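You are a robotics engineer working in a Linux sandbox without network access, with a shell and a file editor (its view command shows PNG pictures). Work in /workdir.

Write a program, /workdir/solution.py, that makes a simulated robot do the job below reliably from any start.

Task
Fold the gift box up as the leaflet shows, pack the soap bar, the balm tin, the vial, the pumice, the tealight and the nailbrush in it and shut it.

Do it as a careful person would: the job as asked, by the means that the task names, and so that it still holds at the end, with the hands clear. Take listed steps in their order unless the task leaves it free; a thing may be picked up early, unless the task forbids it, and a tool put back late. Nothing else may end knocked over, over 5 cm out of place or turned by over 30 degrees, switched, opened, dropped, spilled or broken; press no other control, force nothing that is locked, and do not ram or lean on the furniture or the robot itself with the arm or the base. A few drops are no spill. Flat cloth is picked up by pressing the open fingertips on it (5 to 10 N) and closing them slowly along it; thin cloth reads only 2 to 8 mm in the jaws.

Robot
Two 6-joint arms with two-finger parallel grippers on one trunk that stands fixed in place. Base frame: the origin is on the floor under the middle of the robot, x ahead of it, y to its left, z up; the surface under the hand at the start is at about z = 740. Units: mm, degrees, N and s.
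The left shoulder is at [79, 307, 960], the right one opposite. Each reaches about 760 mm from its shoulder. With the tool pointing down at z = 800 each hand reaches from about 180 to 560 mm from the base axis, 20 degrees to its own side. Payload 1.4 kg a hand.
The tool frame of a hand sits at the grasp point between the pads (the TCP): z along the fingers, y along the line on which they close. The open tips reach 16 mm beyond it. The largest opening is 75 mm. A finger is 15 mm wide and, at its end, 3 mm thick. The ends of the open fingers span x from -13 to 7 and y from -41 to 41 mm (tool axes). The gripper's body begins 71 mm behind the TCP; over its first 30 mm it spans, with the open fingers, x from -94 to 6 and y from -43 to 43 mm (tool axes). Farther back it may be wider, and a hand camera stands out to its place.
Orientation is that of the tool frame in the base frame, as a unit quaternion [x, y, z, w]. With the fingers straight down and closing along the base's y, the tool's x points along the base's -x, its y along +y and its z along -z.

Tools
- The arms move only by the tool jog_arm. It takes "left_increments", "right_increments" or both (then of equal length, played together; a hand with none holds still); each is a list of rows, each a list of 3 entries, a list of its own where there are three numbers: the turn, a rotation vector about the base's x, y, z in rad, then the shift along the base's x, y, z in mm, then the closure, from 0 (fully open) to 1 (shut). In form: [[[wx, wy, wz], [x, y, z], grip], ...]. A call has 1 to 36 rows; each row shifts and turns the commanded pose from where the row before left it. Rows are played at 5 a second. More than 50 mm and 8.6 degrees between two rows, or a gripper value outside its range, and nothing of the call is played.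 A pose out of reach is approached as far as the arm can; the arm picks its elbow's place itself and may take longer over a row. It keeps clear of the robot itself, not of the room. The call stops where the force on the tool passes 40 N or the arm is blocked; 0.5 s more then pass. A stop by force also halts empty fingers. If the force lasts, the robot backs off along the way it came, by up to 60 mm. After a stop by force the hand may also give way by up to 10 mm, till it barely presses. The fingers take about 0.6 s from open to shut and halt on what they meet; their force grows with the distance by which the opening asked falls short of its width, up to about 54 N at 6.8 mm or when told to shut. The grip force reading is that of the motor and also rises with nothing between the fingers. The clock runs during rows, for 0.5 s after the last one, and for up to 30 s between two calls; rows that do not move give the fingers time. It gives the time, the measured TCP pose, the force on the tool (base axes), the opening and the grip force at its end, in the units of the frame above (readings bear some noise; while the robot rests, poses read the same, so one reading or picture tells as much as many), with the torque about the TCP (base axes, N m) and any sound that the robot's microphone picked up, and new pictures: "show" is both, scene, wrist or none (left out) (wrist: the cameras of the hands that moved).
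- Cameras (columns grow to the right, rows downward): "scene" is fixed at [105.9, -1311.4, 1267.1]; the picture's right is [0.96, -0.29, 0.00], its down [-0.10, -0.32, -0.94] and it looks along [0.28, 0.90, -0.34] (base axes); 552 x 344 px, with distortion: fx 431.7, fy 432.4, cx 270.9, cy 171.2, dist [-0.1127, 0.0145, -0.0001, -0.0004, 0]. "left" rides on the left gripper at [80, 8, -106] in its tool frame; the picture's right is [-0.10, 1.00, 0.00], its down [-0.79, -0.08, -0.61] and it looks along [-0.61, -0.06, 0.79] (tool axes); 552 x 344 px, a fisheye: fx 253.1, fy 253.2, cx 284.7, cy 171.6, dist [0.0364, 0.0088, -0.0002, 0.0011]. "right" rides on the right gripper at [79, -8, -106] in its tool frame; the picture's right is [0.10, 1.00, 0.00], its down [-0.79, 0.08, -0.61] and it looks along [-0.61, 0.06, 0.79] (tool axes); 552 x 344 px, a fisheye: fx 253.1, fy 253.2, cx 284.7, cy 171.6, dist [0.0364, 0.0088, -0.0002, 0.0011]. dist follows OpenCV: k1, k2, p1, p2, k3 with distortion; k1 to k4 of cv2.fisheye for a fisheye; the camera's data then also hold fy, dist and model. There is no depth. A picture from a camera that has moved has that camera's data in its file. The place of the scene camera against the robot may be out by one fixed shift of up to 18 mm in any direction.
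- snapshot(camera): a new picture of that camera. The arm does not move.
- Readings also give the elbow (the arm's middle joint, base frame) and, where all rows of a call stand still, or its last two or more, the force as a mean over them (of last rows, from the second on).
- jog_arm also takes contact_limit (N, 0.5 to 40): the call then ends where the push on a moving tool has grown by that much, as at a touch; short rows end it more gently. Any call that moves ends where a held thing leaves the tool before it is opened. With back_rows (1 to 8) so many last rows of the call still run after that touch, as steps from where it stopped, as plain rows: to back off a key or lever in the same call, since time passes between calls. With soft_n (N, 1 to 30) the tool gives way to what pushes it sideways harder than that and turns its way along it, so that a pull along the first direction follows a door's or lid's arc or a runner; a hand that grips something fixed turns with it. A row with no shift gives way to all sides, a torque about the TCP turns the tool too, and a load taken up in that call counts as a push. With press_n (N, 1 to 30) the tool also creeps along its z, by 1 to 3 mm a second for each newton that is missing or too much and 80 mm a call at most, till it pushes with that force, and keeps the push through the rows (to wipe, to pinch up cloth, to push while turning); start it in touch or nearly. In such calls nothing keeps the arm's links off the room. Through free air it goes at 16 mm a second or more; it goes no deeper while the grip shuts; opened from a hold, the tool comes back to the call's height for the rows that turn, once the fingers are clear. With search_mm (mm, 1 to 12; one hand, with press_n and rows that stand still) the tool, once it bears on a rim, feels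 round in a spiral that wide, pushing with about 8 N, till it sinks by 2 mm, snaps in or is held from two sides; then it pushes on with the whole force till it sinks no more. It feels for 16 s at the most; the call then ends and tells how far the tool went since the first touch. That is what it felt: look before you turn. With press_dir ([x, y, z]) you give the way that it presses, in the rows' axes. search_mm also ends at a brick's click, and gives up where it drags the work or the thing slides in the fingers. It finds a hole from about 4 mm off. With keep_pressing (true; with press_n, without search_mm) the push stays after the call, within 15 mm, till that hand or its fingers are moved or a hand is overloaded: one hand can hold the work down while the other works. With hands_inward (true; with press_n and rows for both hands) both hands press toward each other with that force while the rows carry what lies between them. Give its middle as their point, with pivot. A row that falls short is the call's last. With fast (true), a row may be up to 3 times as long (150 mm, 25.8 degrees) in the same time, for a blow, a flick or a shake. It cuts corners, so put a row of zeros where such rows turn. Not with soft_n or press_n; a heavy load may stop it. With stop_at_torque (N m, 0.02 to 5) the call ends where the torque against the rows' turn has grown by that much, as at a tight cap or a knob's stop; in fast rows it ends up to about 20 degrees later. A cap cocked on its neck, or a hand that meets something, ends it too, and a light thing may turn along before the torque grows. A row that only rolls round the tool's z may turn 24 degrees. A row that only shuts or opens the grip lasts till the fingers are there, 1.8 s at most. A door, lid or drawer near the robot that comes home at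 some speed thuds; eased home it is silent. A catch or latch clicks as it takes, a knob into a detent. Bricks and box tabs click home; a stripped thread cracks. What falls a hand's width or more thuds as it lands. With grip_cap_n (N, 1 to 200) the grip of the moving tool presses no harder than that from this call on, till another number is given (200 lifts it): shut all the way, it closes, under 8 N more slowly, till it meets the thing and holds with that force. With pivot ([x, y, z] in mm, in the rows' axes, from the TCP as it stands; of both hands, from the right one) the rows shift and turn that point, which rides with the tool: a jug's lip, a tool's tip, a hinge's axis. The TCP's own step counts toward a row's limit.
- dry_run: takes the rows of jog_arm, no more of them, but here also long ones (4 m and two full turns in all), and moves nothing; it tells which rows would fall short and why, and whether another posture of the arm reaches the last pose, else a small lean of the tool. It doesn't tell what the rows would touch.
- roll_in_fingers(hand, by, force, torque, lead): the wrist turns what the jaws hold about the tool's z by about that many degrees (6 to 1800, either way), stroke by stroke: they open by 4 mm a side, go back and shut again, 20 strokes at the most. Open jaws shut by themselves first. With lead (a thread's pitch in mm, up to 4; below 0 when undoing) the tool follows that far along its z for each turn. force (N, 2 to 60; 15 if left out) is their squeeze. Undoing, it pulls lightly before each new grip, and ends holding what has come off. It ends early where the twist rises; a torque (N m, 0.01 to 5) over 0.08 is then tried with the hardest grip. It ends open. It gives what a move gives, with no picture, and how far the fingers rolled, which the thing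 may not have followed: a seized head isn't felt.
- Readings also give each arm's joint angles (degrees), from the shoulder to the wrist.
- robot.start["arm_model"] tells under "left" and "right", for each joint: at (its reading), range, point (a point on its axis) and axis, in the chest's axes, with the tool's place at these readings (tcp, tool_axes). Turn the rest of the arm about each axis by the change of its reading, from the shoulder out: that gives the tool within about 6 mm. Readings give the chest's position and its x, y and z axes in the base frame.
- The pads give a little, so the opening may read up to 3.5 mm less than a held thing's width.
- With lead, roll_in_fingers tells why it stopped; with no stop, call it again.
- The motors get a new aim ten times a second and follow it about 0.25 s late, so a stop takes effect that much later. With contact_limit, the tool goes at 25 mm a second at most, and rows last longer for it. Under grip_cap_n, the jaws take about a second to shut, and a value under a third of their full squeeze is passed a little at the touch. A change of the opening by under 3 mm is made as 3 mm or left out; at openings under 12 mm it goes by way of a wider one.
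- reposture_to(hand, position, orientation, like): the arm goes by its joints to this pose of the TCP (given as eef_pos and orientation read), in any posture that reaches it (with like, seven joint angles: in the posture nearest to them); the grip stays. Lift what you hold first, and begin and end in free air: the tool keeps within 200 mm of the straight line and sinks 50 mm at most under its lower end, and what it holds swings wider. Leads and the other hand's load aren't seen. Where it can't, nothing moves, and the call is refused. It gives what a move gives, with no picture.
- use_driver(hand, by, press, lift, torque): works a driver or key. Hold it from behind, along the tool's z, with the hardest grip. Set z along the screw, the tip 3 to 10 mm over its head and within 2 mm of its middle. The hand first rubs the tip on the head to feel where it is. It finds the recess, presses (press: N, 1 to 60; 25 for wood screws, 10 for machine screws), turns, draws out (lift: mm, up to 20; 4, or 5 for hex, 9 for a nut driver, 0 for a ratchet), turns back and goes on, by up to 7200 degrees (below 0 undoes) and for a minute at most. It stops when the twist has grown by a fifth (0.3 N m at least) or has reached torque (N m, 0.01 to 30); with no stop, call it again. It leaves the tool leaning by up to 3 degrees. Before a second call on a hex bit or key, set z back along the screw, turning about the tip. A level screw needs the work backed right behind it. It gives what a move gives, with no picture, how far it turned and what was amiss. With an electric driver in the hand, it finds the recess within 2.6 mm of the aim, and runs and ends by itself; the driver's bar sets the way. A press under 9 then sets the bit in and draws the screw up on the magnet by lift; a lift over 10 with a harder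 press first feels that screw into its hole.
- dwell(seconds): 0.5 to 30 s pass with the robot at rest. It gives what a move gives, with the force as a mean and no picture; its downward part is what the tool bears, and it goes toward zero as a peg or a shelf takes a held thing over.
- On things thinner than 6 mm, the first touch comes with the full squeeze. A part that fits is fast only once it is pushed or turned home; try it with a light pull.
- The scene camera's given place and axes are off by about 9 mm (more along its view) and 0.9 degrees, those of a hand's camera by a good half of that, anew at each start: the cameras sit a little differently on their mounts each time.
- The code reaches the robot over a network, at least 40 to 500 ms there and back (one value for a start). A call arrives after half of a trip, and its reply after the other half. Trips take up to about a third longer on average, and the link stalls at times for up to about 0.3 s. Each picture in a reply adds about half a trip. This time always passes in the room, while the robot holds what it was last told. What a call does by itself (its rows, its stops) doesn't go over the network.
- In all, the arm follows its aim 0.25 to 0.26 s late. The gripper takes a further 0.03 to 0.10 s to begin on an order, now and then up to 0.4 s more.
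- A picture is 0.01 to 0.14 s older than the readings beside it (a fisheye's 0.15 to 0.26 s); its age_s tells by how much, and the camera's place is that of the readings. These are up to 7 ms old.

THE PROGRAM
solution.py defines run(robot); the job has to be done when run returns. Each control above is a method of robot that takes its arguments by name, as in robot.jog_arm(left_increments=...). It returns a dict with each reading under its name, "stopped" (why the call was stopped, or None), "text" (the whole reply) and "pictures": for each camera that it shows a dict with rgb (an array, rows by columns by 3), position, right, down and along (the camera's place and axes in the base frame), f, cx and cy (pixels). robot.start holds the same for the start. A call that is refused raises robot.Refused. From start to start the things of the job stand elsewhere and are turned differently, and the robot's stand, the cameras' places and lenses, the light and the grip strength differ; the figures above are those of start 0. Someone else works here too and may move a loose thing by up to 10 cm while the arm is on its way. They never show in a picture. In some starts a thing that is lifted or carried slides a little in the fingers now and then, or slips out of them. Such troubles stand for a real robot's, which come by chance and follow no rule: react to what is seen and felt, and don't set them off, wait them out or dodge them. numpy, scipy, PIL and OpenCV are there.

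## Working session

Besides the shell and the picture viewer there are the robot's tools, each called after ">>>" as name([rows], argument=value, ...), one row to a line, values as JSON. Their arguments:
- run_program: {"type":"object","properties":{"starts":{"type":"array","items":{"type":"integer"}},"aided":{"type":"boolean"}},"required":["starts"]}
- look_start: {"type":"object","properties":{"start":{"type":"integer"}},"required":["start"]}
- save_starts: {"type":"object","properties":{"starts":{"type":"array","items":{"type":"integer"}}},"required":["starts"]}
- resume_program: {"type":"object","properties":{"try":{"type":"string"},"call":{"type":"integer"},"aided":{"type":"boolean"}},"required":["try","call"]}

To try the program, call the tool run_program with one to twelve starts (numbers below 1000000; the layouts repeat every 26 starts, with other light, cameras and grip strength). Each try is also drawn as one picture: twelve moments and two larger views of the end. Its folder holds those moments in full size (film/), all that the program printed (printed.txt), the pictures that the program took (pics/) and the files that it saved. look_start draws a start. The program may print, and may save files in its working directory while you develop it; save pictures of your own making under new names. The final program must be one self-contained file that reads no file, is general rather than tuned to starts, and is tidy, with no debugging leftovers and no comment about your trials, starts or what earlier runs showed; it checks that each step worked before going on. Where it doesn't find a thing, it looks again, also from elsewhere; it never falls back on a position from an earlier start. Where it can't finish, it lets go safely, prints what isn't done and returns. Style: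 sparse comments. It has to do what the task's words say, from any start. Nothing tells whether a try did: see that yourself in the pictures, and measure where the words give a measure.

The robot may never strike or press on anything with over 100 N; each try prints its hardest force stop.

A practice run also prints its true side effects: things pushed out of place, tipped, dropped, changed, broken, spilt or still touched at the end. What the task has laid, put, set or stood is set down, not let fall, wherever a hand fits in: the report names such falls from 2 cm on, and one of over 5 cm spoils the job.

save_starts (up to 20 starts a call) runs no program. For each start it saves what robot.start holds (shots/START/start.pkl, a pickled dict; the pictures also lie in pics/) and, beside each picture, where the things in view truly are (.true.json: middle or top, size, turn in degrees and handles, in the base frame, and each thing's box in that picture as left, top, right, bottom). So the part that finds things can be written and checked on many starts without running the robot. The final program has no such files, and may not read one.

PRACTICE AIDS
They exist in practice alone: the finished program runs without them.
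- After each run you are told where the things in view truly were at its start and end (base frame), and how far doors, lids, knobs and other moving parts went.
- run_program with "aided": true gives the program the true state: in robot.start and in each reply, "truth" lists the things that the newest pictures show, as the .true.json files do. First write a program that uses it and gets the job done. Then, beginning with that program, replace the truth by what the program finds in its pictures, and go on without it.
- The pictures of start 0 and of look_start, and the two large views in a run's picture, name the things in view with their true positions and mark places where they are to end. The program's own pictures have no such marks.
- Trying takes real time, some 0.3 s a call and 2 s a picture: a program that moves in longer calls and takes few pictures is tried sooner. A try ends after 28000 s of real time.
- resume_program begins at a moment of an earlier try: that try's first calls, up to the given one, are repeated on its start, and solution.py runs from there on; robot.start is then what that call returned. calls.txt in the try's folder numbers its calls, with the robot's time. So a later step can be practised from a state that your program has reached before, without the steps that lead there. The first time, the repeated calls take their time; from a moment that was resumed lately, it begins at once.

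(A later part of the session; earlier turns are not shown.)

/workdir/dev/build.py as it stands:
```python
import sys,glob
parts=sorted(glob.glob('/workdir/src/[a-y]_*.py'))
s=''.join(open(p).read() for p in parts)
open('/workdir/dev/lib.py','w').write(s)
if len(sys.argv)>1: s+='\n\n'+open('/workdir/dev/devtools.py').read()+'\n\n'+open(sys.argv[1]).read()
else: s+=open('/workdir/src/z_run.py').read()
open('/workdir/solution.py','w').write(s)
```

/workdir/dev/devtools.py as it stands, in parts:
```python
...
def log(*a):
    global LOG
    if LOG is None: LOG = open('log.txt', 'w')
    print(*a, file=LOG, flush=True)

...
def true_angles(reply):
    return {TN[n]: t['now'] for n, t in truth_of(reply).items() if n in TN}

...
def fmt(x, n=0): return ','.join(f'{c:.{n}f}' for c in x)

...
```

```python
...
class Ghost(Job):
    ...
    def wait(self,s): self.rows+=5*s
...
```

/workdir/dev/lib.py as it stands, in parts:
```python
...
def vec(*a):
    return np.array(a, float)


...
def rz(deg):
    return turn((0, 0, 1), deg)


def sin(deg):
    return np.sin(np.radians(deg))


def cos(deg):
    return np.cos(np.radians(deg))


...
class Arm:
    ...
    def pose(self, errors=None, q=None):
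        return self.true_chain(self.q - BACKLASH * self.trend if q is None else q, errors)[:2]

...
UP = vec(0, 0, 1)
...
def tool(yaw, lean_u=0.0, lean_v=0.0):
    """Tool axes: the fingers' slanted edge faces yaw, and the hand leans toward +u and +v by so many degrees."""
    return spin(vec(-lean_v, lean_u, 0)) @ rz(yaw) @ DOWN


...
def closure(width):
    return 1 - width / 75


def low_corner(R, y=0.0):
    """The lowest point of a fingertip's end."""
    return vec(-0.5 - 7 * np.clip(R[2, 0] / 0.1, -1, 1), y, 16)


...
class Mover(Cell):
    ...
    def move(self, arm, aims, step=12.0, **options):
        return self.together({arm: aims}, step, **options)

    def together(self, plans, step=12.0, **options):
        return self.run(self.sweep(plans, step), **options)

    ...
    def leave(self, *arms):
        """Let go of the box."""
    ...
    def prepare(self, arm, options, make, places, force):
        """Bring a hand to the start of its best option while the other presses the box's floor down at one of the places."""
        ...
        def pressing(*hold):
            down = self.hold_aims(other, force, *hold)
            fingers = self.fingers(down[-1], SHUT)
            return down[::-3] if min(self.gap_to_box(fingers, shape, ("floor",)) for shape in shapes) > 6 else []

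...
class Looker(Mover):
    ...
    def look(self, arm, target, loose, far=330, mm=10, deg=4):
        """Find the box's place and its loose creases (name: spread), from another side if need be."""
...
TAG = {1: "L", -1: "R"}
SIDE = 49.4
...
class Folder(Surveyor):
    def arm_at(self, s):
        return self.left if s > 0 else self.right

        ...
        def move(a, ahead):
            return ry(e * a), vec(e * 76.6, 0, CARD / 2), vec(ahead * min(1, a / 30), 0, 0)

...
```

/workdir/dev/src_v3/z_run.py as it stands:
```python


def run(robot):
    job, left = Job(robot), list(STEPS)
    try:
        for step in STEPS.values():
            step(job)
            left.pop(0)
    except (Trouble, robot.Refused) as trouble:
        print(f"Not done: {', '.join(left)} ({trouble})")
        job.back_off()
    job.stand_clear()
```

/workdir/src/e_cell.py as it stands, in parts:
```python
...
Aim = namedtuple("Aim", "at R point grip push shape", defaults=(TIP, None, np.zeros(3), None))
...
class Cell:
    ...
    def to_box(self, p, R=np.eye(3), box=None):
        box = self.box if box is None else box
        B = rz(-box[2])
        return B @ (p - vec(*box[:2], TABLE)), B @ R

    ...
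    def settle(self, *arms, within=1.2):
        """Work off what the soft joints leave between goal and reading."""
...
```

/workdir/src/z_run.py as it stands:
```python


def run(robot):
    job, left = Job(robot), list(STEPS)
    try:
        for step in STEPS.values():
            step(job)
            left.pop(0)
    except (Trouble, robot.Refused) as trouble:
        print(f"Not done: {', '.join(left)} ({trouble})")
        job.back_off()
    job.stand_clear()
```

```bash
cd /workdir && ls -l --time-style=full-iso runs/062_start5/solution.py runs/062_start5/*.state runs/062_start5/film.png solution.py | cut -c30-; sed -n '/===== 10/,$p' runs/062_start1/log.txt | cut -c1-170; sed -n '/===== 10/,$p' runs/062_start24/log.txt | cut -c1-170 | head -48
```

```text
549 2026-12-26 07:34:44.370513673 +0000 runs/062_start5/00.state
064 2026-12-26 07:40:11.850752018 +0000 runs/062_start5/01.state
386 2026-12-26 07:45:18.254897140 +0000 runs/062_start5/02.state
833 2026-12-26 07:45:57.968944906 +0000 runs/062_start5/03.state
782 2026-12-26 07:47:13.015413663 +0000 runs/062_start5/04.state
734 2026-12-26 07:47:48.409675651 +0000 runs/062_start5/05.state
473 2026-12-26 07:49:07.923446880 +0000 runs/062_start5/06.state
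554 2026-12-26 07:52:10.862039860 +0000 runs/062_start5/07.state
853 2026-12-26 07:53:50.862664051 +0000 runs/062_start5/08.state
170 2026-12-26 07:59:16.962644596 +0000 runs/062_start5/09.state
076 1970-01-01 00:00:00.000000000 +0000 runs/062_start5/film.png
074 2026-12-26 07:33:06.945107519 +0000 runs/062_start5/solution.py
074 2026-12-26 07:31:45.754723120 +0000 solution.py
===== 10 shut the lid
 plan right [30, 15] None 24
 plan left [0, -30, 55] None 11
hold front t1073 c469 l tip[-74,30,22] lag[-1,-0,1] P[-0.1,1.0,1.0] w8.6 box[330.0,-10.0,-2.0] z743.0 tilt1 
on t1077 c472 r tip[214,-32,137] lag[-0,-2,0] P[0.7,0.5,-1.1] w60.1 box[330.0,-10.0,-2.0] z743.0 tilt1 
70 t1080 c473 r tip[153,-31,177] lag[-2,-1,-1] P[-0.6,0.2,-0.2] w60.1 box[330.0,-10.0,-2.0] z743.0 tilt1 lid=16
88 t1082 c474 r tip[97,-30,189] lag[-2,-0,-4] P[-0.8,0.1,-0.7] w60.1 box[330.0,-10.0,-2.0] z742.0 tilt1 lid=21
103 t1085 c475 r tip[46,-32,179] lag[-5,-2,-13] P[0.0,-0.0,-0.9] w60.1 box[330.0,-10.0,-2.0] z742.0 tilt1 lid=25
111 1 60 t1094 c479 r tip[24,-33,175] lag[-2,-3,-11] P[-1.3,-0.1,0.2] w60.1 back=89
120 1.5 60 t1096 c480 r tip[5,-33,170] lag[-0,-3,-7] P[-1.2,0.3,-0.2] w60.1 box[328.0,-10.0,-3.0] lid=30 inner=90
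131 2 60 t1098 c481 r tip[-19,-33,156] lag[-2,-3,-5] P[0.0,0.6,-1.2] w60.1 box[327.0,-11.0,-3.0] lid=41
142 2 60 t1100 c482 r tip[-16,-27,124] lag[-0,3,-1] P[-1.5,-0.4,-0.5] w60.1 lid=50 wingR=87
150 2 60 t1102 c483 r tip[-25,-29,111] lag[1,1,-0] P[-1.2,0.3,-1.1] w60.1 lid=58
157 1.5 60 t1104 c484 r tip[-30,-29,100] lag[1,1,2] P[-0.6,0.2,-1.8] w60.1 lid=64
157 1.5 38 t1105 c485 r tip[-33,-28,99] lag[-1,2,0] P[0.0,0.1,-1.8] w38.2 box[327.0,-12.0,-3.0] flap=99 lid=65
157 1.5 27 t1107 c486 r tip[-36,-29,97] lag[-4,2,-2] P[0.8,-0.0,-1.6] w25.2 flap=115 lid=68
163 2 27 t1108 c487 r tip[-40,-28,83] lag[-4,2,-4] P[0.6,-0.2,-1.5] w25.2 lid=75
168 2.5 27 t1110 c488 r tip[-43,-28,73] lag[-4,2,-4] P[0.5,-0.2,-1.5] w25.2 flap=113 lid=81
169 2.5 36 t1112 c489 r tip[-42,-29,72] lag[-2,1,-3] P[-0.1,0.2,-1.6] w36.4 box[328.0,-12.0,-3.0] flap=95
170 2.5 60 t1113 c490 r tip[-37,-29,74] lag[3,1,1] P[-0.7,0.2,-3.0] w59.5 flap=92
175 3 60 t1115 c491 r tip[-39,-29,61] lag[2,1,-1] P[-0.6,-0.1,-2.6] w59.5 lid=87
180 5 60 t1116 c492 r tip[-41,-29,49] lag[0,1,-4] P[-0.3,-0.1,-3.3] w59.5 flap=89 lid=91
180 10 60 t1118 c493 r tip[-43,-30,45] lag[-1,-0,-7] P[-0.5,-0.1,-7.1] w59.8 
180 15 60 t1119 c494 r tip[-43,-30,45] lag[-1,0,-7] P[-0.4,-0.1,-12.4] w59.8 
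off 0 t1126 c496 r tip[-43,-31,47] lag[-1,-1,-6] P[-0.2,0.6,0.5] w59.5 
off 10 t1128 c497 r tip[-42,-29,63] lag[-0,1,0] P[0.1,0.4,-0.4] w59.5 
off 60 t1131 c498 r tip[-42,-29,113] lag[0,1,0] P[-0.2,0.5,-0.2] w59.5 
 saw 500 right 333,-16,-3 d4.7,-3.9,-0.3 n212 0.84 back=90±0.5(90) lid=85±0.7(92)
CHECKPOINT 10 call 500
cpu 1 angles front=89 top=90 inner=90 back=90 lid=85 flap=83 sideL=89 fearL=90 bearL=85 wingL=85 sideR=89 fearR=90 bearR=90 wingR=85
===== 10 shut the lid
 plan right [30, 15] None 22
 plan left [0, -30, 55] None 11
hold front t1152 c494 l tip[-72,30,24] lag[1,0,2] P[1.0,-3.3,-2.8] w8.8 box[337.0,-41.0,-3.0] 
on t1157 c497 r tip[223,-30,129] lag[-1,-0,3] P[0.9,0.4,-2.2] w59.8 
70 t1160 c498 r tip[158,-30,176] lag[-0,0,1] P[-1.1,0.1,-1.0] w59.8 lid=16
88 t1163 c499 r tip[102,-30,191] lag[0,0,-0] P[-0.6,0.2,-2.0] w59.8 lid=20
103 t1165 c500 r tip[51,-29,188] lag[-2,1,-3] P[0.7,0.0,-4.0] w59.8 lid=27
111 1 60 t1176 c504 r tip[23,-31,179] lag[-3,-1,-7] P[0.3,-0.4,-2.0] w59.6 back=88
120 1.5 60 t1178 c505 r tip[5,-32,173] lag[-1,-2,-4] P[-0.7,-0.1,-1.8] w59.8 lid=30
131 2 60 t1180 c506 r tip[-19,-32,159] lag[-2,-2,-2] P[1.3,0.6,-2.8] w59.8 lid=41
142 2 60 t1183 c507 r tip[-19,-28,122] lag[-3,2,-3] P[3.0,0.4,-3.6] w59.6 box[335.0,-42.0,-3.0] lid=52
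150 2 60 t1184 c508 r tip[-28,-28,109] lag[-3,2,-2] P[0.7,-0.1,-2.9] w59.6 box[334.0,-42.0,-4.0] lid=60 wingR=87
157 1.5 60 t1186 c509 r tip[-34,-29,97] lag[-2,1,-1] P[0.6,-0.1,-2.8] w59.6 lid=66
157 1.5 38 t1188 c510 r tip[-39,-30,93] lag[-8,0,-5] P[1.0,-0.4,-1.6] w37.8 box[333.0,-42.0,-4.0] flap=81 lid=70
157 1.5 27 t1189 c511 r tip[-40,-31,94] lag[-8,-0,-5] P[1.6,-0.2,-2.0] w25.2 box[334.0,-43.0,-4.0] flap=93
163 2 27 t1190 c512 r tip[-42,-31,86] lag[-6,-1,-1] P[2.6,-0.1,-4.4] w25.2 lid=76
168 2.5 27 t1192 c513 r tip[-43,-31,85] lag[-4,-1,8] P[6.3,0.3,-10.2] w25.6 box[335.0,-43.0,-3.0] flap=91 lid=78
169 2.5 36 t1194 c514 r tip[-38,-29,83] lag[1,1,8] P[1.6,0.2,-8.1] w35.9 
170 2.5 60 t1196 c515 r tip[-33,-28,81] lag[7,2,8] P[-0.6,0.1,-7.0] w60.1 
175 3 60 t1198 c516 r tip[-33,-28,81] lag[9,2,18] P[1.4,0.2,-13.6] w59.8 
180 5 60 t1199 c517 r tip[-31,-29,80] lag[10,1,27] P[3.2,0.5,-20.5] w59.8 
180 10 60 t1201 c518 r tip[-32,-29,79] lag[10,1,27] P[3.4,0.5,-25.0] w59.8 
180 15 60 t1202 c519 r tip[-33,-32,76] lag[9,-2,23] P[3.1,0.4,-28.5] w59.8 top=89 inner=90
off 0 t1210 c521 r tip[-31,-29,80] lag[11,1,28] P[3.3,0.0,-17.6] w59.6 box[336.0,-43.0,-3.0] 
off 10 t1212 c522 r tip[-32,-28,81] lag[10,2,19] P[0.7,0.4,-9.7] w59.8 
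off 60 t1215 c523 r tip[-42,-30,112] lag[-0,0,-0] P[-0.5,0.2,-0.2] w59.8 box[332.0,-42.0,-4.0] 
 saw 525 right 331,-45,-4 d-0.7,-2.8,0.1 n267 0.95 back=86±0.4(86) lid=78±0.3(78)
TROUBLE there is no place on the table where the hands have room t1217 c525 back=86
 saw 527 right 332,-44,-4 d-0.5,-1.9,0.1 n270 0.91 back=86±0.4(86) lid=78±0.3(78)
TROUBLE there is no place on the table where the hands have room t1222 c527 
 saw 529 right 331,-44,-4 d-0.6,-2.1,0.1 n273 0.93 back=86±0.4(86) lid=78±0.3(78)
TROUBLE there is no place on the table where the hands have room t1227 c529 
 saw 531 right 332,-44,-4 d-0.4,-2.3,0.1 n273 0.93 back=86±0.4(86) lid=78±0.3(78)
Traceback (most recent call last):
  File "solution.py", line 2300, in run
    STEPS[names[k]](c); dump(c, f'{k:02d}')
    ~~~~~~~~~~~~~~~^^^
  File "solution.py", line 2155, in shut
    self.repeat(partial(self.where_room, 340, self.with_either(Job.shut_lid), self.look_at_lid, 4),
    ~~~~~~~~~~~^^^^^^^^^^^^^^^^^^^^^^^^^^^^^^^^^^^^^^^^^^^^^^^^^^^^^^^^^^^^^^^^^^^^^^^^^^^^^^^^^^^^
  File "solution.py", line 2079, in repeat
    raise trouble or Trouble("it did not come out as it should")
  File "solution.py", line 2064, in attempt
    act()
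    ~~~^^
```

View /workdir/runs/062_start1/film.png

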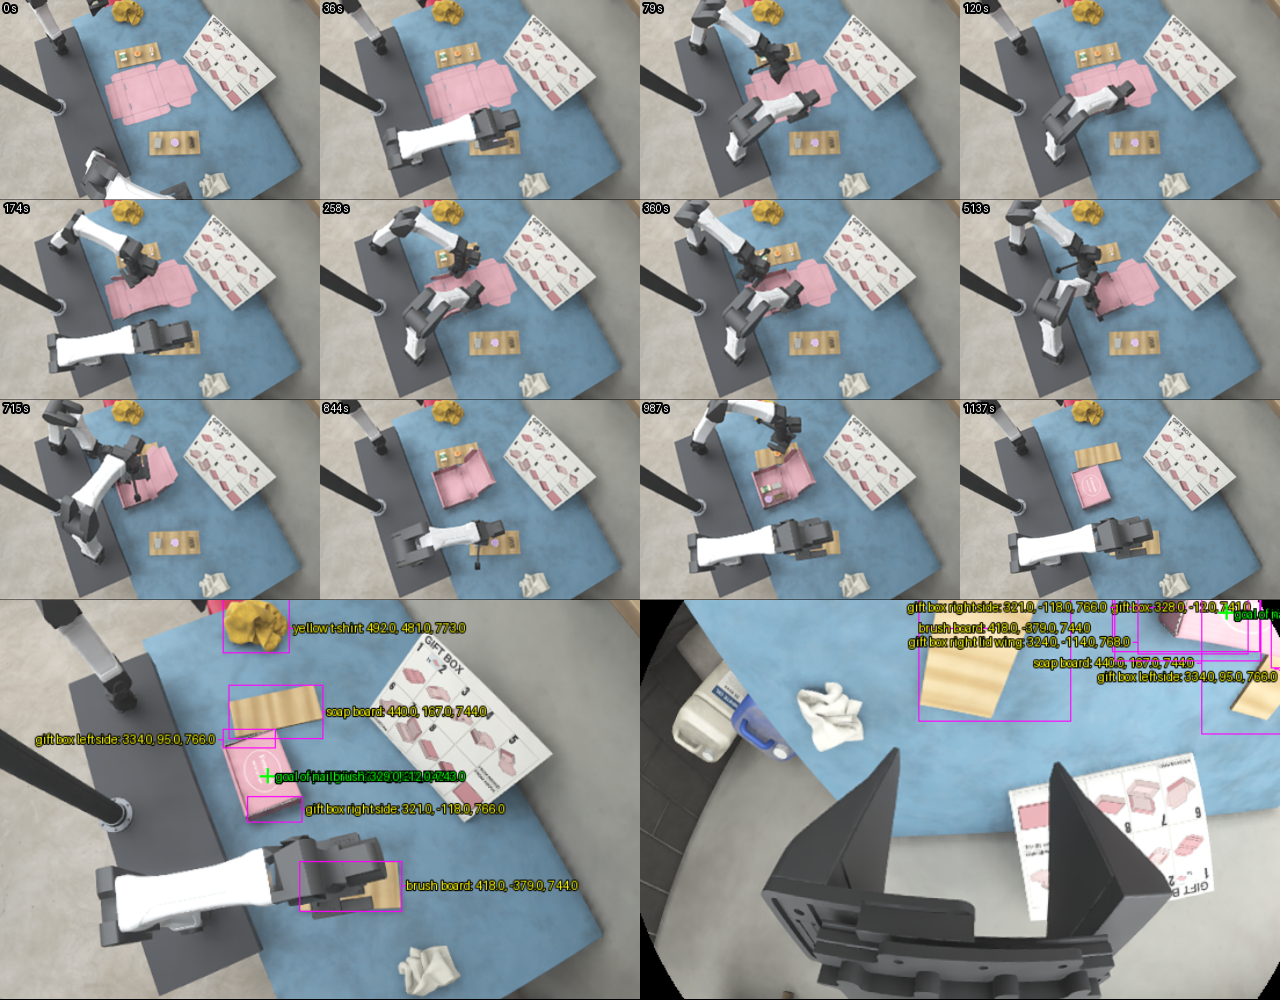

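```bash
cd /workdir && sed -n '/===== 10/,$p' runs/062_start5/log.txt | cut -c1-150 | head -34; sed -n '/===== 1 /,/===== 2/p' runs/062_start5/log.txt | cut -c1-130 | grep -v "^up\|^over"; sed -n '/===== 1 /,/===== 2/p' runs/062_start7/log.txt | cut -c1-130 | grep "^sq\|^pri"
```

```text
===== 10 shut the lid
 plan right [30, 15] None 22
 plan left [0, -45, 45] None 13
hold front t1239 c567 l tip[-71,42,24] lag[2,-3,3] P[-0.1,1.3,-1.8] w8.6 box[340.0,-5.0,-1.0] top=84
on t1243 c570 r tip[214,-29,141] lag[0,1,3] P[0.2,-0.1,-1.2] w59.7 
70 t1246 c571 r tip[153,-27,180] lag[-2,3,2] P[-0.3,-0.2,-1.3] w59.7 lid=16
88 t1249 c572 r tip[96,-28,192] lag[-3,2,-1] P[-0.2,-0.3,-1.2] w59.7 lid=20
103 t1251 c573 r tip[47,-29,184] lag[-5,1,-8] P[0.9,-0.3,-2.3] w59.7 lid=25
111 1 60 t1261 c577 r tip[24,-30,179] lag[-2,-0,-7] P[-1.6,-1.1,-0.1] w59.7 back=89
120 1.5 60 t1263 c578 r tip[4,-31,172] lag[-2,-1,-5] P[-1.0,-0.5,-0.7] w59.7 lid=31
131 2 60 t1265 c579 r tip[-17,-31,159] lag[-0,-1,-2] P[-1.5,-0.5,-1.6] w59.7 lid=41
142 2 60 t1267 c580 r tip[-17,-26,126] lag[-1,4,1] P[-0.4,-1.0,-2.2] w59.7 box[340.0,-5.0,-2.0] lid=52 wingR=87
150 2 60 t1269 c581 r tip[-28,-25,110] lag[-2,5,-2] P[-1.0,-0.9,-1.2] w59.7 box[339.0,-5.0,-2.0] lid=61
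157 1.5 60 t1270 c582 r tip[-32,-27,99] lag[-0,3,0] P[-1.1,-0.6,-0.6] w59.7 box[339.0,-6.0,-2.0] lid=66
157 1.5 38 t1271 c583 r tip[-36,-29,96] lag[-4,1,-2] P[0.1,-0.2,-0.7] w37.6 box[338.0,-6.0,-2.0] lid=68
157 1.5 27 t1273 c584 r tip[-38,-29,95] lag[-6,1,-4] P[0.5,-0.2,-0.6] w27.1 box[339.0,-6.0,-2.0] flap=89
163 2 27 t1274 c585 r tip[-41,-30,87] lag[-5,-0,-0] P[1.2,-0.2,-2.9] w27.1 lid=73
168 2.5 27 t1276 c586 r tip[-41,-30,86] lag[-2,0,9] P[3.9,0.3,-7.8] w27.4 box[340.0,-6.0,-2.0] flap=83 lid=78
169 2.5 36 t1278 c587 r tip[-39,-28,81] lag[0,2,6] P[0.5,-0.1,-5.0] w37.0 flap=73 lid=80
170 2.5 60 t1279 c588 r tip[-41,-29,71] lag[-1,1,-2] P[-0.6,-0.2,-1.4] w60.1 flap=67
175 3 60 t1281 c589 r tip[-42,-28,63] lag[-1,2,1] P[-0.1,-0.5,-2.9] w60.1 flap=54 lid=83
180 5 60 t1282 c590 r tip[-43,-28,57] lag[-1,2,5] P[0.8,-0.4,-6.8] w59.7 flap=35 lid=86
180 10 60 t1284 c591 r tip[-43,-28,54] lag[-1,2,2] P[0.5,-0.3,-11.0] w60.1 flap=18
180 15 60 t1285 c592 r tip[-43,-28,52] lag[-2,2,0] P[0.4,-0.3,-15.2] w60.1 flap=10 lid=88
off 0 t1292 c594 r tip[-42,-29,54] lag[0,1,2] P[-0.1,-0.2,-1.9] w59.7 
off 10 t1294 c595 r tip[-42,-29,62] lag[0,1,0] P[-0.6,0.2,0.2] w60.1 flap=31 lid=85
off 60 t1297 c596 r tip[-42,-29,113] lag[-0,1,0] P[-0.6,0.2,0.2] w60.1 lid=70
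 saw 598 right 334,-5,-2 d-5.6,1.2,-0.0 n264 0.87 back=48±0.9(52) lid=57±1.0(53)
 plan right [30, 15] None 25
 plan left [0, -30, 55] None 11
hold front t1310 c602 l tip[-74,31,22] lag[-0,1,0] P[-0.0,-0.7,-0.8] w8.6 box[342.0,-7.0,-2.0] inner=98 lid=52 wingR=85
on t1314 c605 r tip[72,-33,172] lag[-2,-3,-6] P[0.3,-0.5,-1.3] w60.1 flap=34 lid=62
70 t1319 c606 r tip[157,-31,170] lag[-3,-1,-4] P[-1.6,-0.5,2.4] w60.1 flap=36 lid=40
88 t1321 c607 r tip[116,-33,180] lag[-0,-3,-3] P[-1.5,-0.4,1.0] w60.1 lid=46
===== 1 fold up the sides
 saw 40 right 374,-36,-32 d-4.7,-0.2,-0.1 n188 0.99 
 plan right [0] [0, 28, 0, -15, 30] 11
squeezed t90 c49 r tip[3,-150,0] lag[3,6,-0] P[0.0,9.9,-1.2] w51.2 box[379.0,-36.0,-32.0] 
pried t95 c50 r tip[26,-66,53] lag[26,79,22] P[-0.1,-0.2,-0.1] w50.2 
squeezed t105 c57 r tip[3,-150,-0] lag[3,6,-1] P[-0.1,10.4,-1.3] w51.2 
pried t110 c58 r tip[27,-65,53] lag[27,81,23] P[-0.0,-0.1,-0.3] w50.2 
squeezed t118 c62 r tip[4,-150,-0] lag[4,6,-1] P[-0.2,9.5,-0.1] w51.2 
pried t123 c63 r tip[26,-65,50] lag[26,80,19] P[-0.2,-0.1,-0.1] w50.2 
squeezed t132 c67 r tip[4,-150,1] lag[4,6,0] P[-0.1,10.8,-1.0] w51.2 
pried t136 c68 r tip[28,-72,64] lag[28,73,33] P[0.2,-0.0,-0.6] w50.2 
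squeezed t145 c72 r tip[5,-150,0] lag[5,6,-0] P[-0.4,10.0,-0.4] w50.8 
pried t150 c73 r tip[26,-66,58] lag[26,79,27] P[0.1,-0.0,-0.4] w50.2 
squeezed t160 c80 r tip[3,-150,-0] lag[3,6,-1] P[-0.2,9.8,-0.1] w51.2 
pried t165 c81 r tip[26,-64,51] lag[26,81,20] P[0.0,-0.2,0.0] w50.2 
TROUBLE the finger slips off the side's edge t168 c82 
 saw 91 right 374,-36,-32 d-5.0,-0.5,-0.1 n201 0.98 sideR=1±2.8(0) fearR=0±1.5(0) bearR=0±4.0(0)
 plan right [0] [0, 28, 0, 0, 20] 11
squeezed t207 c101 r tip[4,-150,-0] lag[4,6,-1] P[-0.0,9.7,0.0] w51.2 
pried t212 c102 r tip[27,-66,53] lag[27,79,22] P[-0.0,-0.6,0.7] w50.2 
squeezed t222 c109 r tip[4,-149,0] lag[4,6,-0] P[0.1,9.9,-0.4] w51.2 
pried t227 c110 r tip[27,-66,52] lag[27,80,21] P[0.1,-0.7,0.5] w50.2 
squeezed t235 c114 r tip[4,-149,0] lag[4,7,-0] P[-0.1,9.5,-0.5] w50.8 
pried t240 c115 r tip[27,-65,50] lag[27,80,19] P[-0.2,-0.1,-0.2] w50.2 
squeezed t249 c119 r tip[4,-150,1] lag[4,6,1] P[-0.0,10.4,-0.6] w51.2 
pried t254 c120 r tip[29,-74,62] lag[29,72,31] P[-0.1,0.2,-1.3] w50.2 
squeezed t263 c125 r tip[4,-149,0] lag[4,6,-0] P[-0.0,9.6,-0.2] w50.8 
pried t268 c126 r tip[27,-68,57] lag[27,77,26] P[-0.1,0.2,-0.1] w50.2 sideR=2
squeezed t277 c132 r tip[4,-149,-0] lag[4,6,-1] P[-0.2,9.7,-2.0] w51.2 
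pried t282 c133 r tip[4,-138,30] lag[4,7,-1] P[0.2,9.8,-1.4] w50.8 box[380.0,-36.0,-32.0] sideR=41
 saw 144 right 374,-36,-32 d-6.3,0.2,-0.0 n253 0.91 sideR=88±0.9(88) fearR=-22±0.7(-23) bearR=-19±3.2(-23)
 plan left [0] [0, -45, 0, -15, 20] 13
squeezed t332 c154 l tip[0,151,1] lag[0,-5,0] P[0.4,-11.1,-2.8] w51.2 sideR=88 fearR=-23 bearR=-23
pried t337 c155 l tip[0,145,24] lag[0,-0,-6] P[-0.1,-12.1,-1.4] w51.2 box[379.0,-36.0,-32.0] sideL=28
 saw 166 left 375,-35,-32 d-5.1,1.5,0.1 n218 0.88 sideL=87±0.6(86) fearL=-18±4.0(-12) bearL=-13±0.5(-12)
CHECKPOINT 01 call 166
cpu 7 angles front=0 top=0 inner=0 back=0 lid=0 flap=0 sideL=87 fearL=-18 bearL=-13 wingL=0 sideR=88 fearR=-22 bearR=-19 wingR=0
===== 2 fold in the ears
squeezed t92 c49 r tip[4,-151,0] lag[4,5,-0] P[-0.6,9.8,-1.1] w50.9 box[330.0,44.0,-23.0] 
pried t97 c50 r tip[25,-65,54] lag[25,80,23] P[-0.2,-0.2,0.2] w49.9 box[331.0,44.0,-23.0] 
squeezed t108 c56 r tip[4,-151,-0] lag[4,5,-1] P[-0.6,9.8,-1.2] w50.9 
pried t112 c57 r tip[24,-66,54] lag[24,80,23] P[-0.1,-0.3,-0.1] w49.9 box[331.0,44.0,-22.0] 
squeezed t123 c63 r tip[3,-151,-0] lag[3,5,-1] P[-0.4,9.1,-0.0] w50.9 
pried t128 c64 r tip[23,-67,48] lag[23,78,18] P[-0.1,-0.0,1.0] w49.9 sideR=4
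squeezed t138 c70 r tip[4,-150,0] lag[4,6,-0] P[-0.3,9.6,0.9] w50.9 
pried t143 c71 r tip[7,-108,43] lag[7,38,12] P[1.7,4.8,1.3] w50.2 sideR=87
squeezed t202 c92 l tip[2,152,-0] lag[2,-3,-1] P[-0.3,-11.0,-2.2] w50.6 sideR=86 fearR=-13 bearR=-13
pried t207 c93 l tip[2,144,28] lag[2,-1,-3] P[-0.3,-11.7,-1.9] w50.6 sideL=34
```

```bash
cd /workdir && cat > dev/e32.py <<'E'
UPTO=1
def after(c):
    c.look(c.right, vec(0, 0, 0), {}, 300)
    s=-1; first=c.box[1]<0
    arm, name, out = c.arm_at(s), "side" + TAG[s], vec(0, s, 0)
    def finger(u, yaw, lean_u, lean_v, r, a=0, up=0, along=0, across=0, mid=False, fu=0):
        R, ray, normal = tool(s*yaw, lean_u, s * lean_v), out * cos(a) + UP * sin(a), UP * cos(a) - out * sin(a)
        return Aim(vec(u, s * 106.4, 0.5 + up) + r * ray, R, low_corner(R, s * 25), closure(50), across * normal - along * ray+(fu,0,0))
    def flat(u, *leans): return [finger(u, *leans, SIDE + 8, up=62), finger(u, *leans, SIDE, along=14)]
    u=0
    c.prepare(arm, [(0,)], lambda k: flat(u, 0, 1, 12)+flat(u,0,1,30), [(u, -s * 28), (u, -s * 45)], 18)
    def braced(aim, step):
        drag = c.pressing._replace(push=c.pressing.push - 0.3 * aim.push * (1, 1, 0))
        c.together({arm: [aim], c.holder: [drag]}, step, rest=1)
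    def trial(yaw,lu,lv,F,fu=0,top=11,hold=0):
        f=partial(finger,u,yaw,lu,lv)
        def st():
            p,R=c.to_box(*arm.pose()); return p+R@f(0).point,true_angles(c.reply).get(name,-9)
        c.move(arm, [f(SIDE + 6, up=16), f(SIDE + 6, up=5)], 14, rest=1); c.settle(arm)
        c.move(arm, [f(SIDE + 6, across=-0.5), f(SIDE, along=1, across=-1), f(SIDE, along=3, across=-2)], 3)
        t1,a1=st()
        braced(f(SIDE, along=F, across=-2,fu=fu), 4)
        t0,a0=st(); log(f"T {yaw},{lu},{lv} F{F} fu{fu} touch[{fmt(t1,1)}] a{a1:.1f} sq[{fmt(t0,1)}] a{a0:.1f} force[{fmt(rz(-c.box[2])@arm.force,1)}]"); o='  '
        for a in (2,4,6,7,8,9,10,11,12,13,14,15,16,18,20,22):
            c.move(arm,[f(SIDE,a,along=F,across=min(5,a/3),fu=fu)],4)
            t,b=st(); o+=f" {b:.1f}:{t[2]-t0[2]-SIDE*sin(b-a0):.1f},{t[0]-t0[0]:.1f}[{fmt(rz(-c.box[2])@arm.force)}]"
            if s*t[1]<135: o+=' POP'; break
            if b>top:
                if hold: c.wait(hold); o+=f' held {st()[1]:.1f}'
                o+=' ok'; c.move(arm,[f(SIDE,0,along=3)],4); break
        log(o)
        braced(f(SIDE + 8, up=24), 6); log('   rest',st()[1])
    trial(-5,4,10,12)
    if first:
        trial(0,1,12,12,-3,9); trial(0,1,12,12,3,9); trial(0,1,30,20,0,9); trial(0,1,12,7,0,9)
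    else:
        trial(0,1,12,12,0,5.5,10); trial(0,1,12,12,0,7,10); trial(0,1,12,12,0,12,0)
    c.leave(c.left,c.right)
E
python dev/build.py dev/e32.py
```

```text
(no output)
```

>>> run_program(starts=[5,7], aided=true)

```text
start 5: the program ran to its end; ended at 155 s after 99 calls; force stops 0; side effects: none; picture: runs/063_start5/film.png
truly, at the start (base frame, mm): gift box middle [379.0, -36.0, 741.0], turned -122.0 degrees; soap bar middle [542.0, 309.0, 757.0], turned 130.0 degrees; gift box inside top [380.0, -37.0, 743.0], turned -122.0 degrees; balm tin middle [473.0, 259.0, 757.0], turned 116.0 degrees; vial middle [404.0, 210.0, 757.0], turned 123.0 degrees; pumice middle [522.0, -411.0, 757.0], turned -121.0 degrees; tealight middle [443.0, -377.0, 756.0], turned -113.0 degrees; nailbrush middle [365.0, -344.0, 757.0], turned -107.0 degrees; yellow t-shirt middle [492.0, 531.0, 773.0], its own corners (two of the hem, then the upper outer ends) [[507.0, 575.0, 741.0], [512.0, 520.0, 741.0], [511.0, 432.0, 741.0], [441.0, 576.0, 741.0]], the middle of its top edge [490.0, 501.0, 797.0], 19% lying open; gift box right side middle [309.0, -147.0, 741.0], turned to 0.0 degrees (shut 90.0, open 0.0); gift box right front ear middle [223.0, -92.0, 741.0], turned to -0.0 degrees (shut 90.0, open 0.0); gift box right back ear middle [395.0, -200.0, 741.0], turned to 0.0 degrees (shut 90.0, open 0.0); gift box front wall middle [293.0, 18.0, 741.0], turned to -0.0 degrees (shut 90.0, open 0.0); gift box back wall middle [465.0, -90.0, 741.0], turned to -0.0 degrees (shut 90.0, open 0.0); gift box wall top middle [269.0, 33.0, 741.0], turned to -0.0 degrees (shut 90.0, open 0.0); gift box inner wall middle [246.0, 47.0, 741.0], turned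 to -0.0 degrees (shut 90.0, open 0.0)
truly, at the end (base frame, mm): gift box middle [379.0, -35.0, 741.0], turned -122.0 degrees; soap bar middle [542.0, 309.0, 757.0], turned 130.0 degrees; gift box inside top [381.0, -36.0, 743.0], turned -122.0 degrees; balm tin middle [473.0, 259.0, 757.0], turned 116.0 degrees; vial middle [404.0, 210.0, 757.0], turned 123.0 degrees; pumice middle [522.0, -411.0, 757.0], turned -121.0 degrees; tealight middle [443.0, -377.0, 756.0], turned -113.0 degrees; nailbrush middle [365.0, -344.0, 757.0], turned -107.0 degrees; brush board middle [443.0, -377.0, 744.0], turned -113.0 degrees; soap board middle [473.0, 259.0, 744.0], turned 126.0 degrees; gift box right back ear middle [395.0, -200.0, 742.0], turned to 0.0 degrees (shut 90.0, open 0.0); gift box right lid wing middle [485.0, -244.0, 742.0], turned to -0.0 degrees (shut 90.0, open 0.0); yellow t-shirt middle [492.0, 531.0, 773.0], its own corners (two of the hem, then the upper outer ends) [[507.0, 575.0, 741.0], [512.0, 520.0, 741.0], [511.0, 432.0, 741.0], [441.0, 576.0, 741.0]], the middle of its top edge [490.0, 501.0, 797.0], 19% lying open; gift box right side middle [310.0, -147.0, 742.0], turned to 0.2 degrees (shut 90.0, open 0.0); gift box left front ear middle [362.0, 130.0, 742.0], turned to 0.0 degrees (shut 90.0, open 0.0); gift box right front ear middle [223.0, -92.0, 742.0], turned to -0.0 degrees (shut 90.0, open 0.0)
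truly, parts that move: gift box right side turns from 90 (shut) to 0 (open) degrees: 0 at the start, 0 to 10.1 on the way, 0.2 at the end; gift box right front ear turns from 90 (shut) to 0 (open) degrees: -0 at the start, -0 to -0 on the way, -0 at the end; gift box right back ear turns from 90 (shut) to 0 (open) degrees: 0 at the start, 0 to 0 on the way, 0 at the end; gift box front wall turns from 90 (shut) to 0 (open) degrees: -0 at the start, -0 to -0 on the way, 0 at the end; gift box back wall turns from 90 (shut) to 0 (open) degrees: -0 at the start, -0 to -0 on the way, 0 at the end; gift box wall top turns from 90 (shut) to 0 (open) degrees: -0 at the start, -0 to -0 on the way, -0 at the end; gift box inner wall turns from 90 (shut) to 0 (open) degrees: -0 at the start, -0 to -0 on the way, -0 at the end; gift box left front ear turns from 90 (shut) to 0 (open) degrees: -0 at the start, -0 to -0 on the way, 0 at the end
0:c37t62

start 7: the program ran to its end; ended at 155 s after 89 calls; force stops 0; side effects: none; picture: runs/063_start7/film.png
truly, at the start (base frame, mm): gift box middle [330.0, 44.0, 741.0], turned -113.0 degrees; soap bar middle [400.0, 270.0, 757.0], turned -53.0 degrees; gift box inside top [332.0, 43.0, 743.0], turned -113.0 degrees; balm tin middle [471.0, 317.0, 757.0], turned -67.0 degrees; vial middle [542.0, 364.0, 757.0], turned -60.0 degrees; pumice middle [387.0, -276.0, 757.0], turned 61.0 degrees; tealight middle [466.0, -307.0, 756.0], turned 69.0 degrees; nailbrush middle [545.0, -338.0, 757.0], turned 75.0 degrees; gift box left side middle [381.0, 165.0, 741.0], turned to 0.0 degrees (shut 90.0, open 0.0); gift box left front ear middle [286.0, 204.0, 741.0], turned to -0.0 degrees (shut 90.0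, open 0.0); gift box front wall middle [237.0, 83.0, 741.0], turned to -0.0 degrees (shut 90.0, open 0.0); gift box wall top middle [211.0, 93.0, 741.0], turned to -0.0 degrees (shut 90.0, open 0.0); gift box inner wall middle [186.0, 104.0, 741.0], turned to -0.0 degrees (shut 90.0, open 0.0); gift box left back ear middle [474.0, 126.0, 741.0], turned to 0.0 degrees (shut 90.0, open 0.0); gift box back wall middle [424.0, 5.0, 741.0], turned to -0.0 degrees (shut 90.0, open 0.0); gift box right side middle [280.0, -77.0, 741.0], turned to 0.0 degrees (shut 90.0, open 0.0)
truly, at the end (base frame, mm): gift box middle [332.0, 44.0, 742.0], turned -113.0 degrees; soap bar middle [400.0, 270.0, 757.0], turned -53.0 degrees; gift box inside top [333.0, 44.0, 743.0], turned -113.0 degrees; balm tin middle [471.0, 317.0, 757.0], turned -67.0 degrees; vial middle [542.0, 364.0, 757.0], turned -60.0 degrees; pumice middle [387.0, -276.0, 757.0], turned 61.0 degrees; tealight middle [466.0, -307.0, 756.0], turned 69.0 degrees; nailbrush middle [545.0, -338.0, 757.0], turned 75.0 degrees; soap board middle [471.0, 317.0, 744.0], turned -57.0 degrees; brush board middle [466.0, -307.0, 744.0], turned 69.0 degrees; gift box left front ear middle [287.0, 205.0, 742.0], turned to 0.0 degrees (shut 90.0, open 0.0); gift box left side middle [382.0, 166.0, 742.0], turned to 0.0 degrees (shut 90.0, open 0.0); gift box right back ear middle [375.0, -115.0, 742.0], turned to 0.0 degrees (shut 90.0, open 0.0); yellow t-shirt middle [492.0, 581.0, 773.0], its own corners (two of the hem, then the upper outer ends) [[507.0, 625.0, 741.0], [512.0, 570.0, 741.0], [511.0, 482.0, 741.0], [441.0, 626.0, 741.0]], the middle of its top edge [490.0, 551.0, 797.0], 19% lying open; gift box right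 lid wing middle [471.0, -144.0, 742.0], turned to 0.0 degrees (shut 90.0, open 0.0); muslin middle [505.0, -553.0, 754.0], its own corners [[494.0, -483.0, 741.0], [440.0, -528.0, 741.0], [534.0, -591.0, 767.0], [579.0, -521.0, 741.0]], 22% lying open
truly, parts that move: gift box left side turns from 90 (shut) to 0 (open) degrees: 0 at the start, 0 to 0 on the way, 0 at the end; gift box left front ear turns from 90 (shut) to 0 (open) degrees: -0 at the start, -0 to -0 on the way, 0 at the end; gift box front wall turns from 90 (shut) to 0 (open) degrees: -0 at the start, -0 to -0 on the way, 0 at the end; gift box wall top turns from 90 (shut) to 0 (open) degrees: -0 at the start, -0 to -0 on the way, -0 at the end; gift box inner wall turns from 90 (shut) to 0 (open) degrees: -0 at the start, -0 to -0 on the way, -0 at the end; gift box left back ear turns from 90 (shut) to 0 (open) degrees: 0 at the start, 0 to 0 on the way, 0 at the end; gift box back wall turns from 90 (shut) to 0 (open) degrees: -0 at the start, -0 to -0 on the way, -0 at the end; gift box right side turns from 90 (shut) to 0 (open) degrees: 0 at the start, 0 to 11.3 on the way, 0.9 at the end
FAILED at 0 Trouble('a move was stopped: stopped in row 1 (right hand): the arm was blocked (hand on something outside); the commanded pose is now the measured one')
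0:c37t66
```

```bash
cd /workdir; for d in runs/063_*; do echo $d; grep -A2 "^T " $d/log.txt | cut -c1-400; done
```

```text
runs/063_start5
T -5,4,10 F12 fu0 touch[2.0,-152.9,0.1] a0.0 sq[3.3,-150.4,0.5] a0.1 force[0.1,-10.8,-0.4]
   2.4:0.4,-0.0[1,-9,-2] 4.9:0.5,0.1[0,-11,-2] 0.3:26.4,23.5[2,1,-2] POP
   rest 0.3
T 0,1,12 F12 fu-3 touch[2.6,-152.9,-0.5] a0.0 sq[3.4,-149.9,-0.0] a0.0 force[3.0,-9.2,-0.2]
   1.4:0.5,0.1[2,-11,-5] 5.3:0.2,0.0[3,-11,-2] 8.0:0.2,-0.1[2,-10,-2] 9.2:0.2,0.0[2,-11,-3] ok
   rest 1.1
T 0,1,12 F12 fu3 touch[1.2,-152.7,-0.4] a0.0 sq[2.7,-150.3,-0.1] a0.0 force[-0.6,-9.2,0.0]
   1.5:0.3,0.0[-1,-8,-3] 5.6:0.5,0.3[-2,-8,-4] 7.9:0.4,0.4[-2,-8,-3] 8.7:0.3,0.4[-2,-9,-3] 9.7:0.3,0.6[-2,-8,-3] ok
   rest 1.2
T 0,1,30 F20 fu0 touch[2.3,-153.1,0.2] a0.4 sq[3.9,-150.2,1.4] a0.5 force[-0.8,-12.5,-0.7]
   1.9:0.1,-0.1[-0,-11,-1] 6.5:0.1,0.0[0,-11,-2] 8.8:0.3,0.3[-1,-11,-4] 8.8:0.2,0.2[-0,-12,-4] 10.1:0.3,0.2[-1,-11,-2] ok
   rest 0.4
T 0,1,12 F7 fu0 touch[1.4,-152.2,0.2] a0.0 sq[2.0,-151.2,0.4] a-0.0 force[-0.2,-6.1,0.7]
   2.6:0.2,0.0[-0,-4,1] 6.6:0.3,0.4[0,-2,-3] 0.2:17.2,13.3[1,-0,-2] POP
   rest 0.2
runs/063_start7
T -5,4,10 F12 fu0 touch[1.8,-153.6,-0.4] a-0.0 sq[4.0,-151.1,0.2] a0.1 force[-0.2,-10.6,1.5]
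   0.3:0.5,0.1[-1,-10,-2] 2.4:0.6,0.1[0,-9,-2] 5.5:0.5,0.0[-1,-12,-1] 6.0:0.5,-0.0[-0,-10,-3] 6.1:0.6,0.1[1,-9,-2] 7.3:0.5,0.1[0,-9,-3] 8.2:0.7,0.2[-1,-10,-3] 9.1:0.6,0.2[-0,-10,-2] 10.2:0.6,0.3[0,-9,-3] 11.3:0.5,0.4[1,-9,-2] ok
   rest 0.9
T 0,1,12 F12 fu0 touch[2.7,-153.1,-0.5] a0.0 sq[4.7,-150.7,0.1] a0.0 force[0.3,-10.5,1.4]
   0.4:0.8,0.1[1,-9,-4] 3.4:0.6,0.1[1,-9,-2] 5.4:0.6,0.1[1,-9,-2] 7.0:0.6,0.0[1,-8,-3] held 7.3 ok
   rest 1.2
T 0,1,12 F12 fu0 touch[3.3,-152.8,-0.1] a0.7 sq[5.1,-150.3,-0.0] a0.0 force[1.4,-9.8,0.0]
   >> 81 stopped in row 1 (right hand): the arm was blocked (hand on something outside); the commanded pose is now the measured one
Traceback (most recent call last):
```

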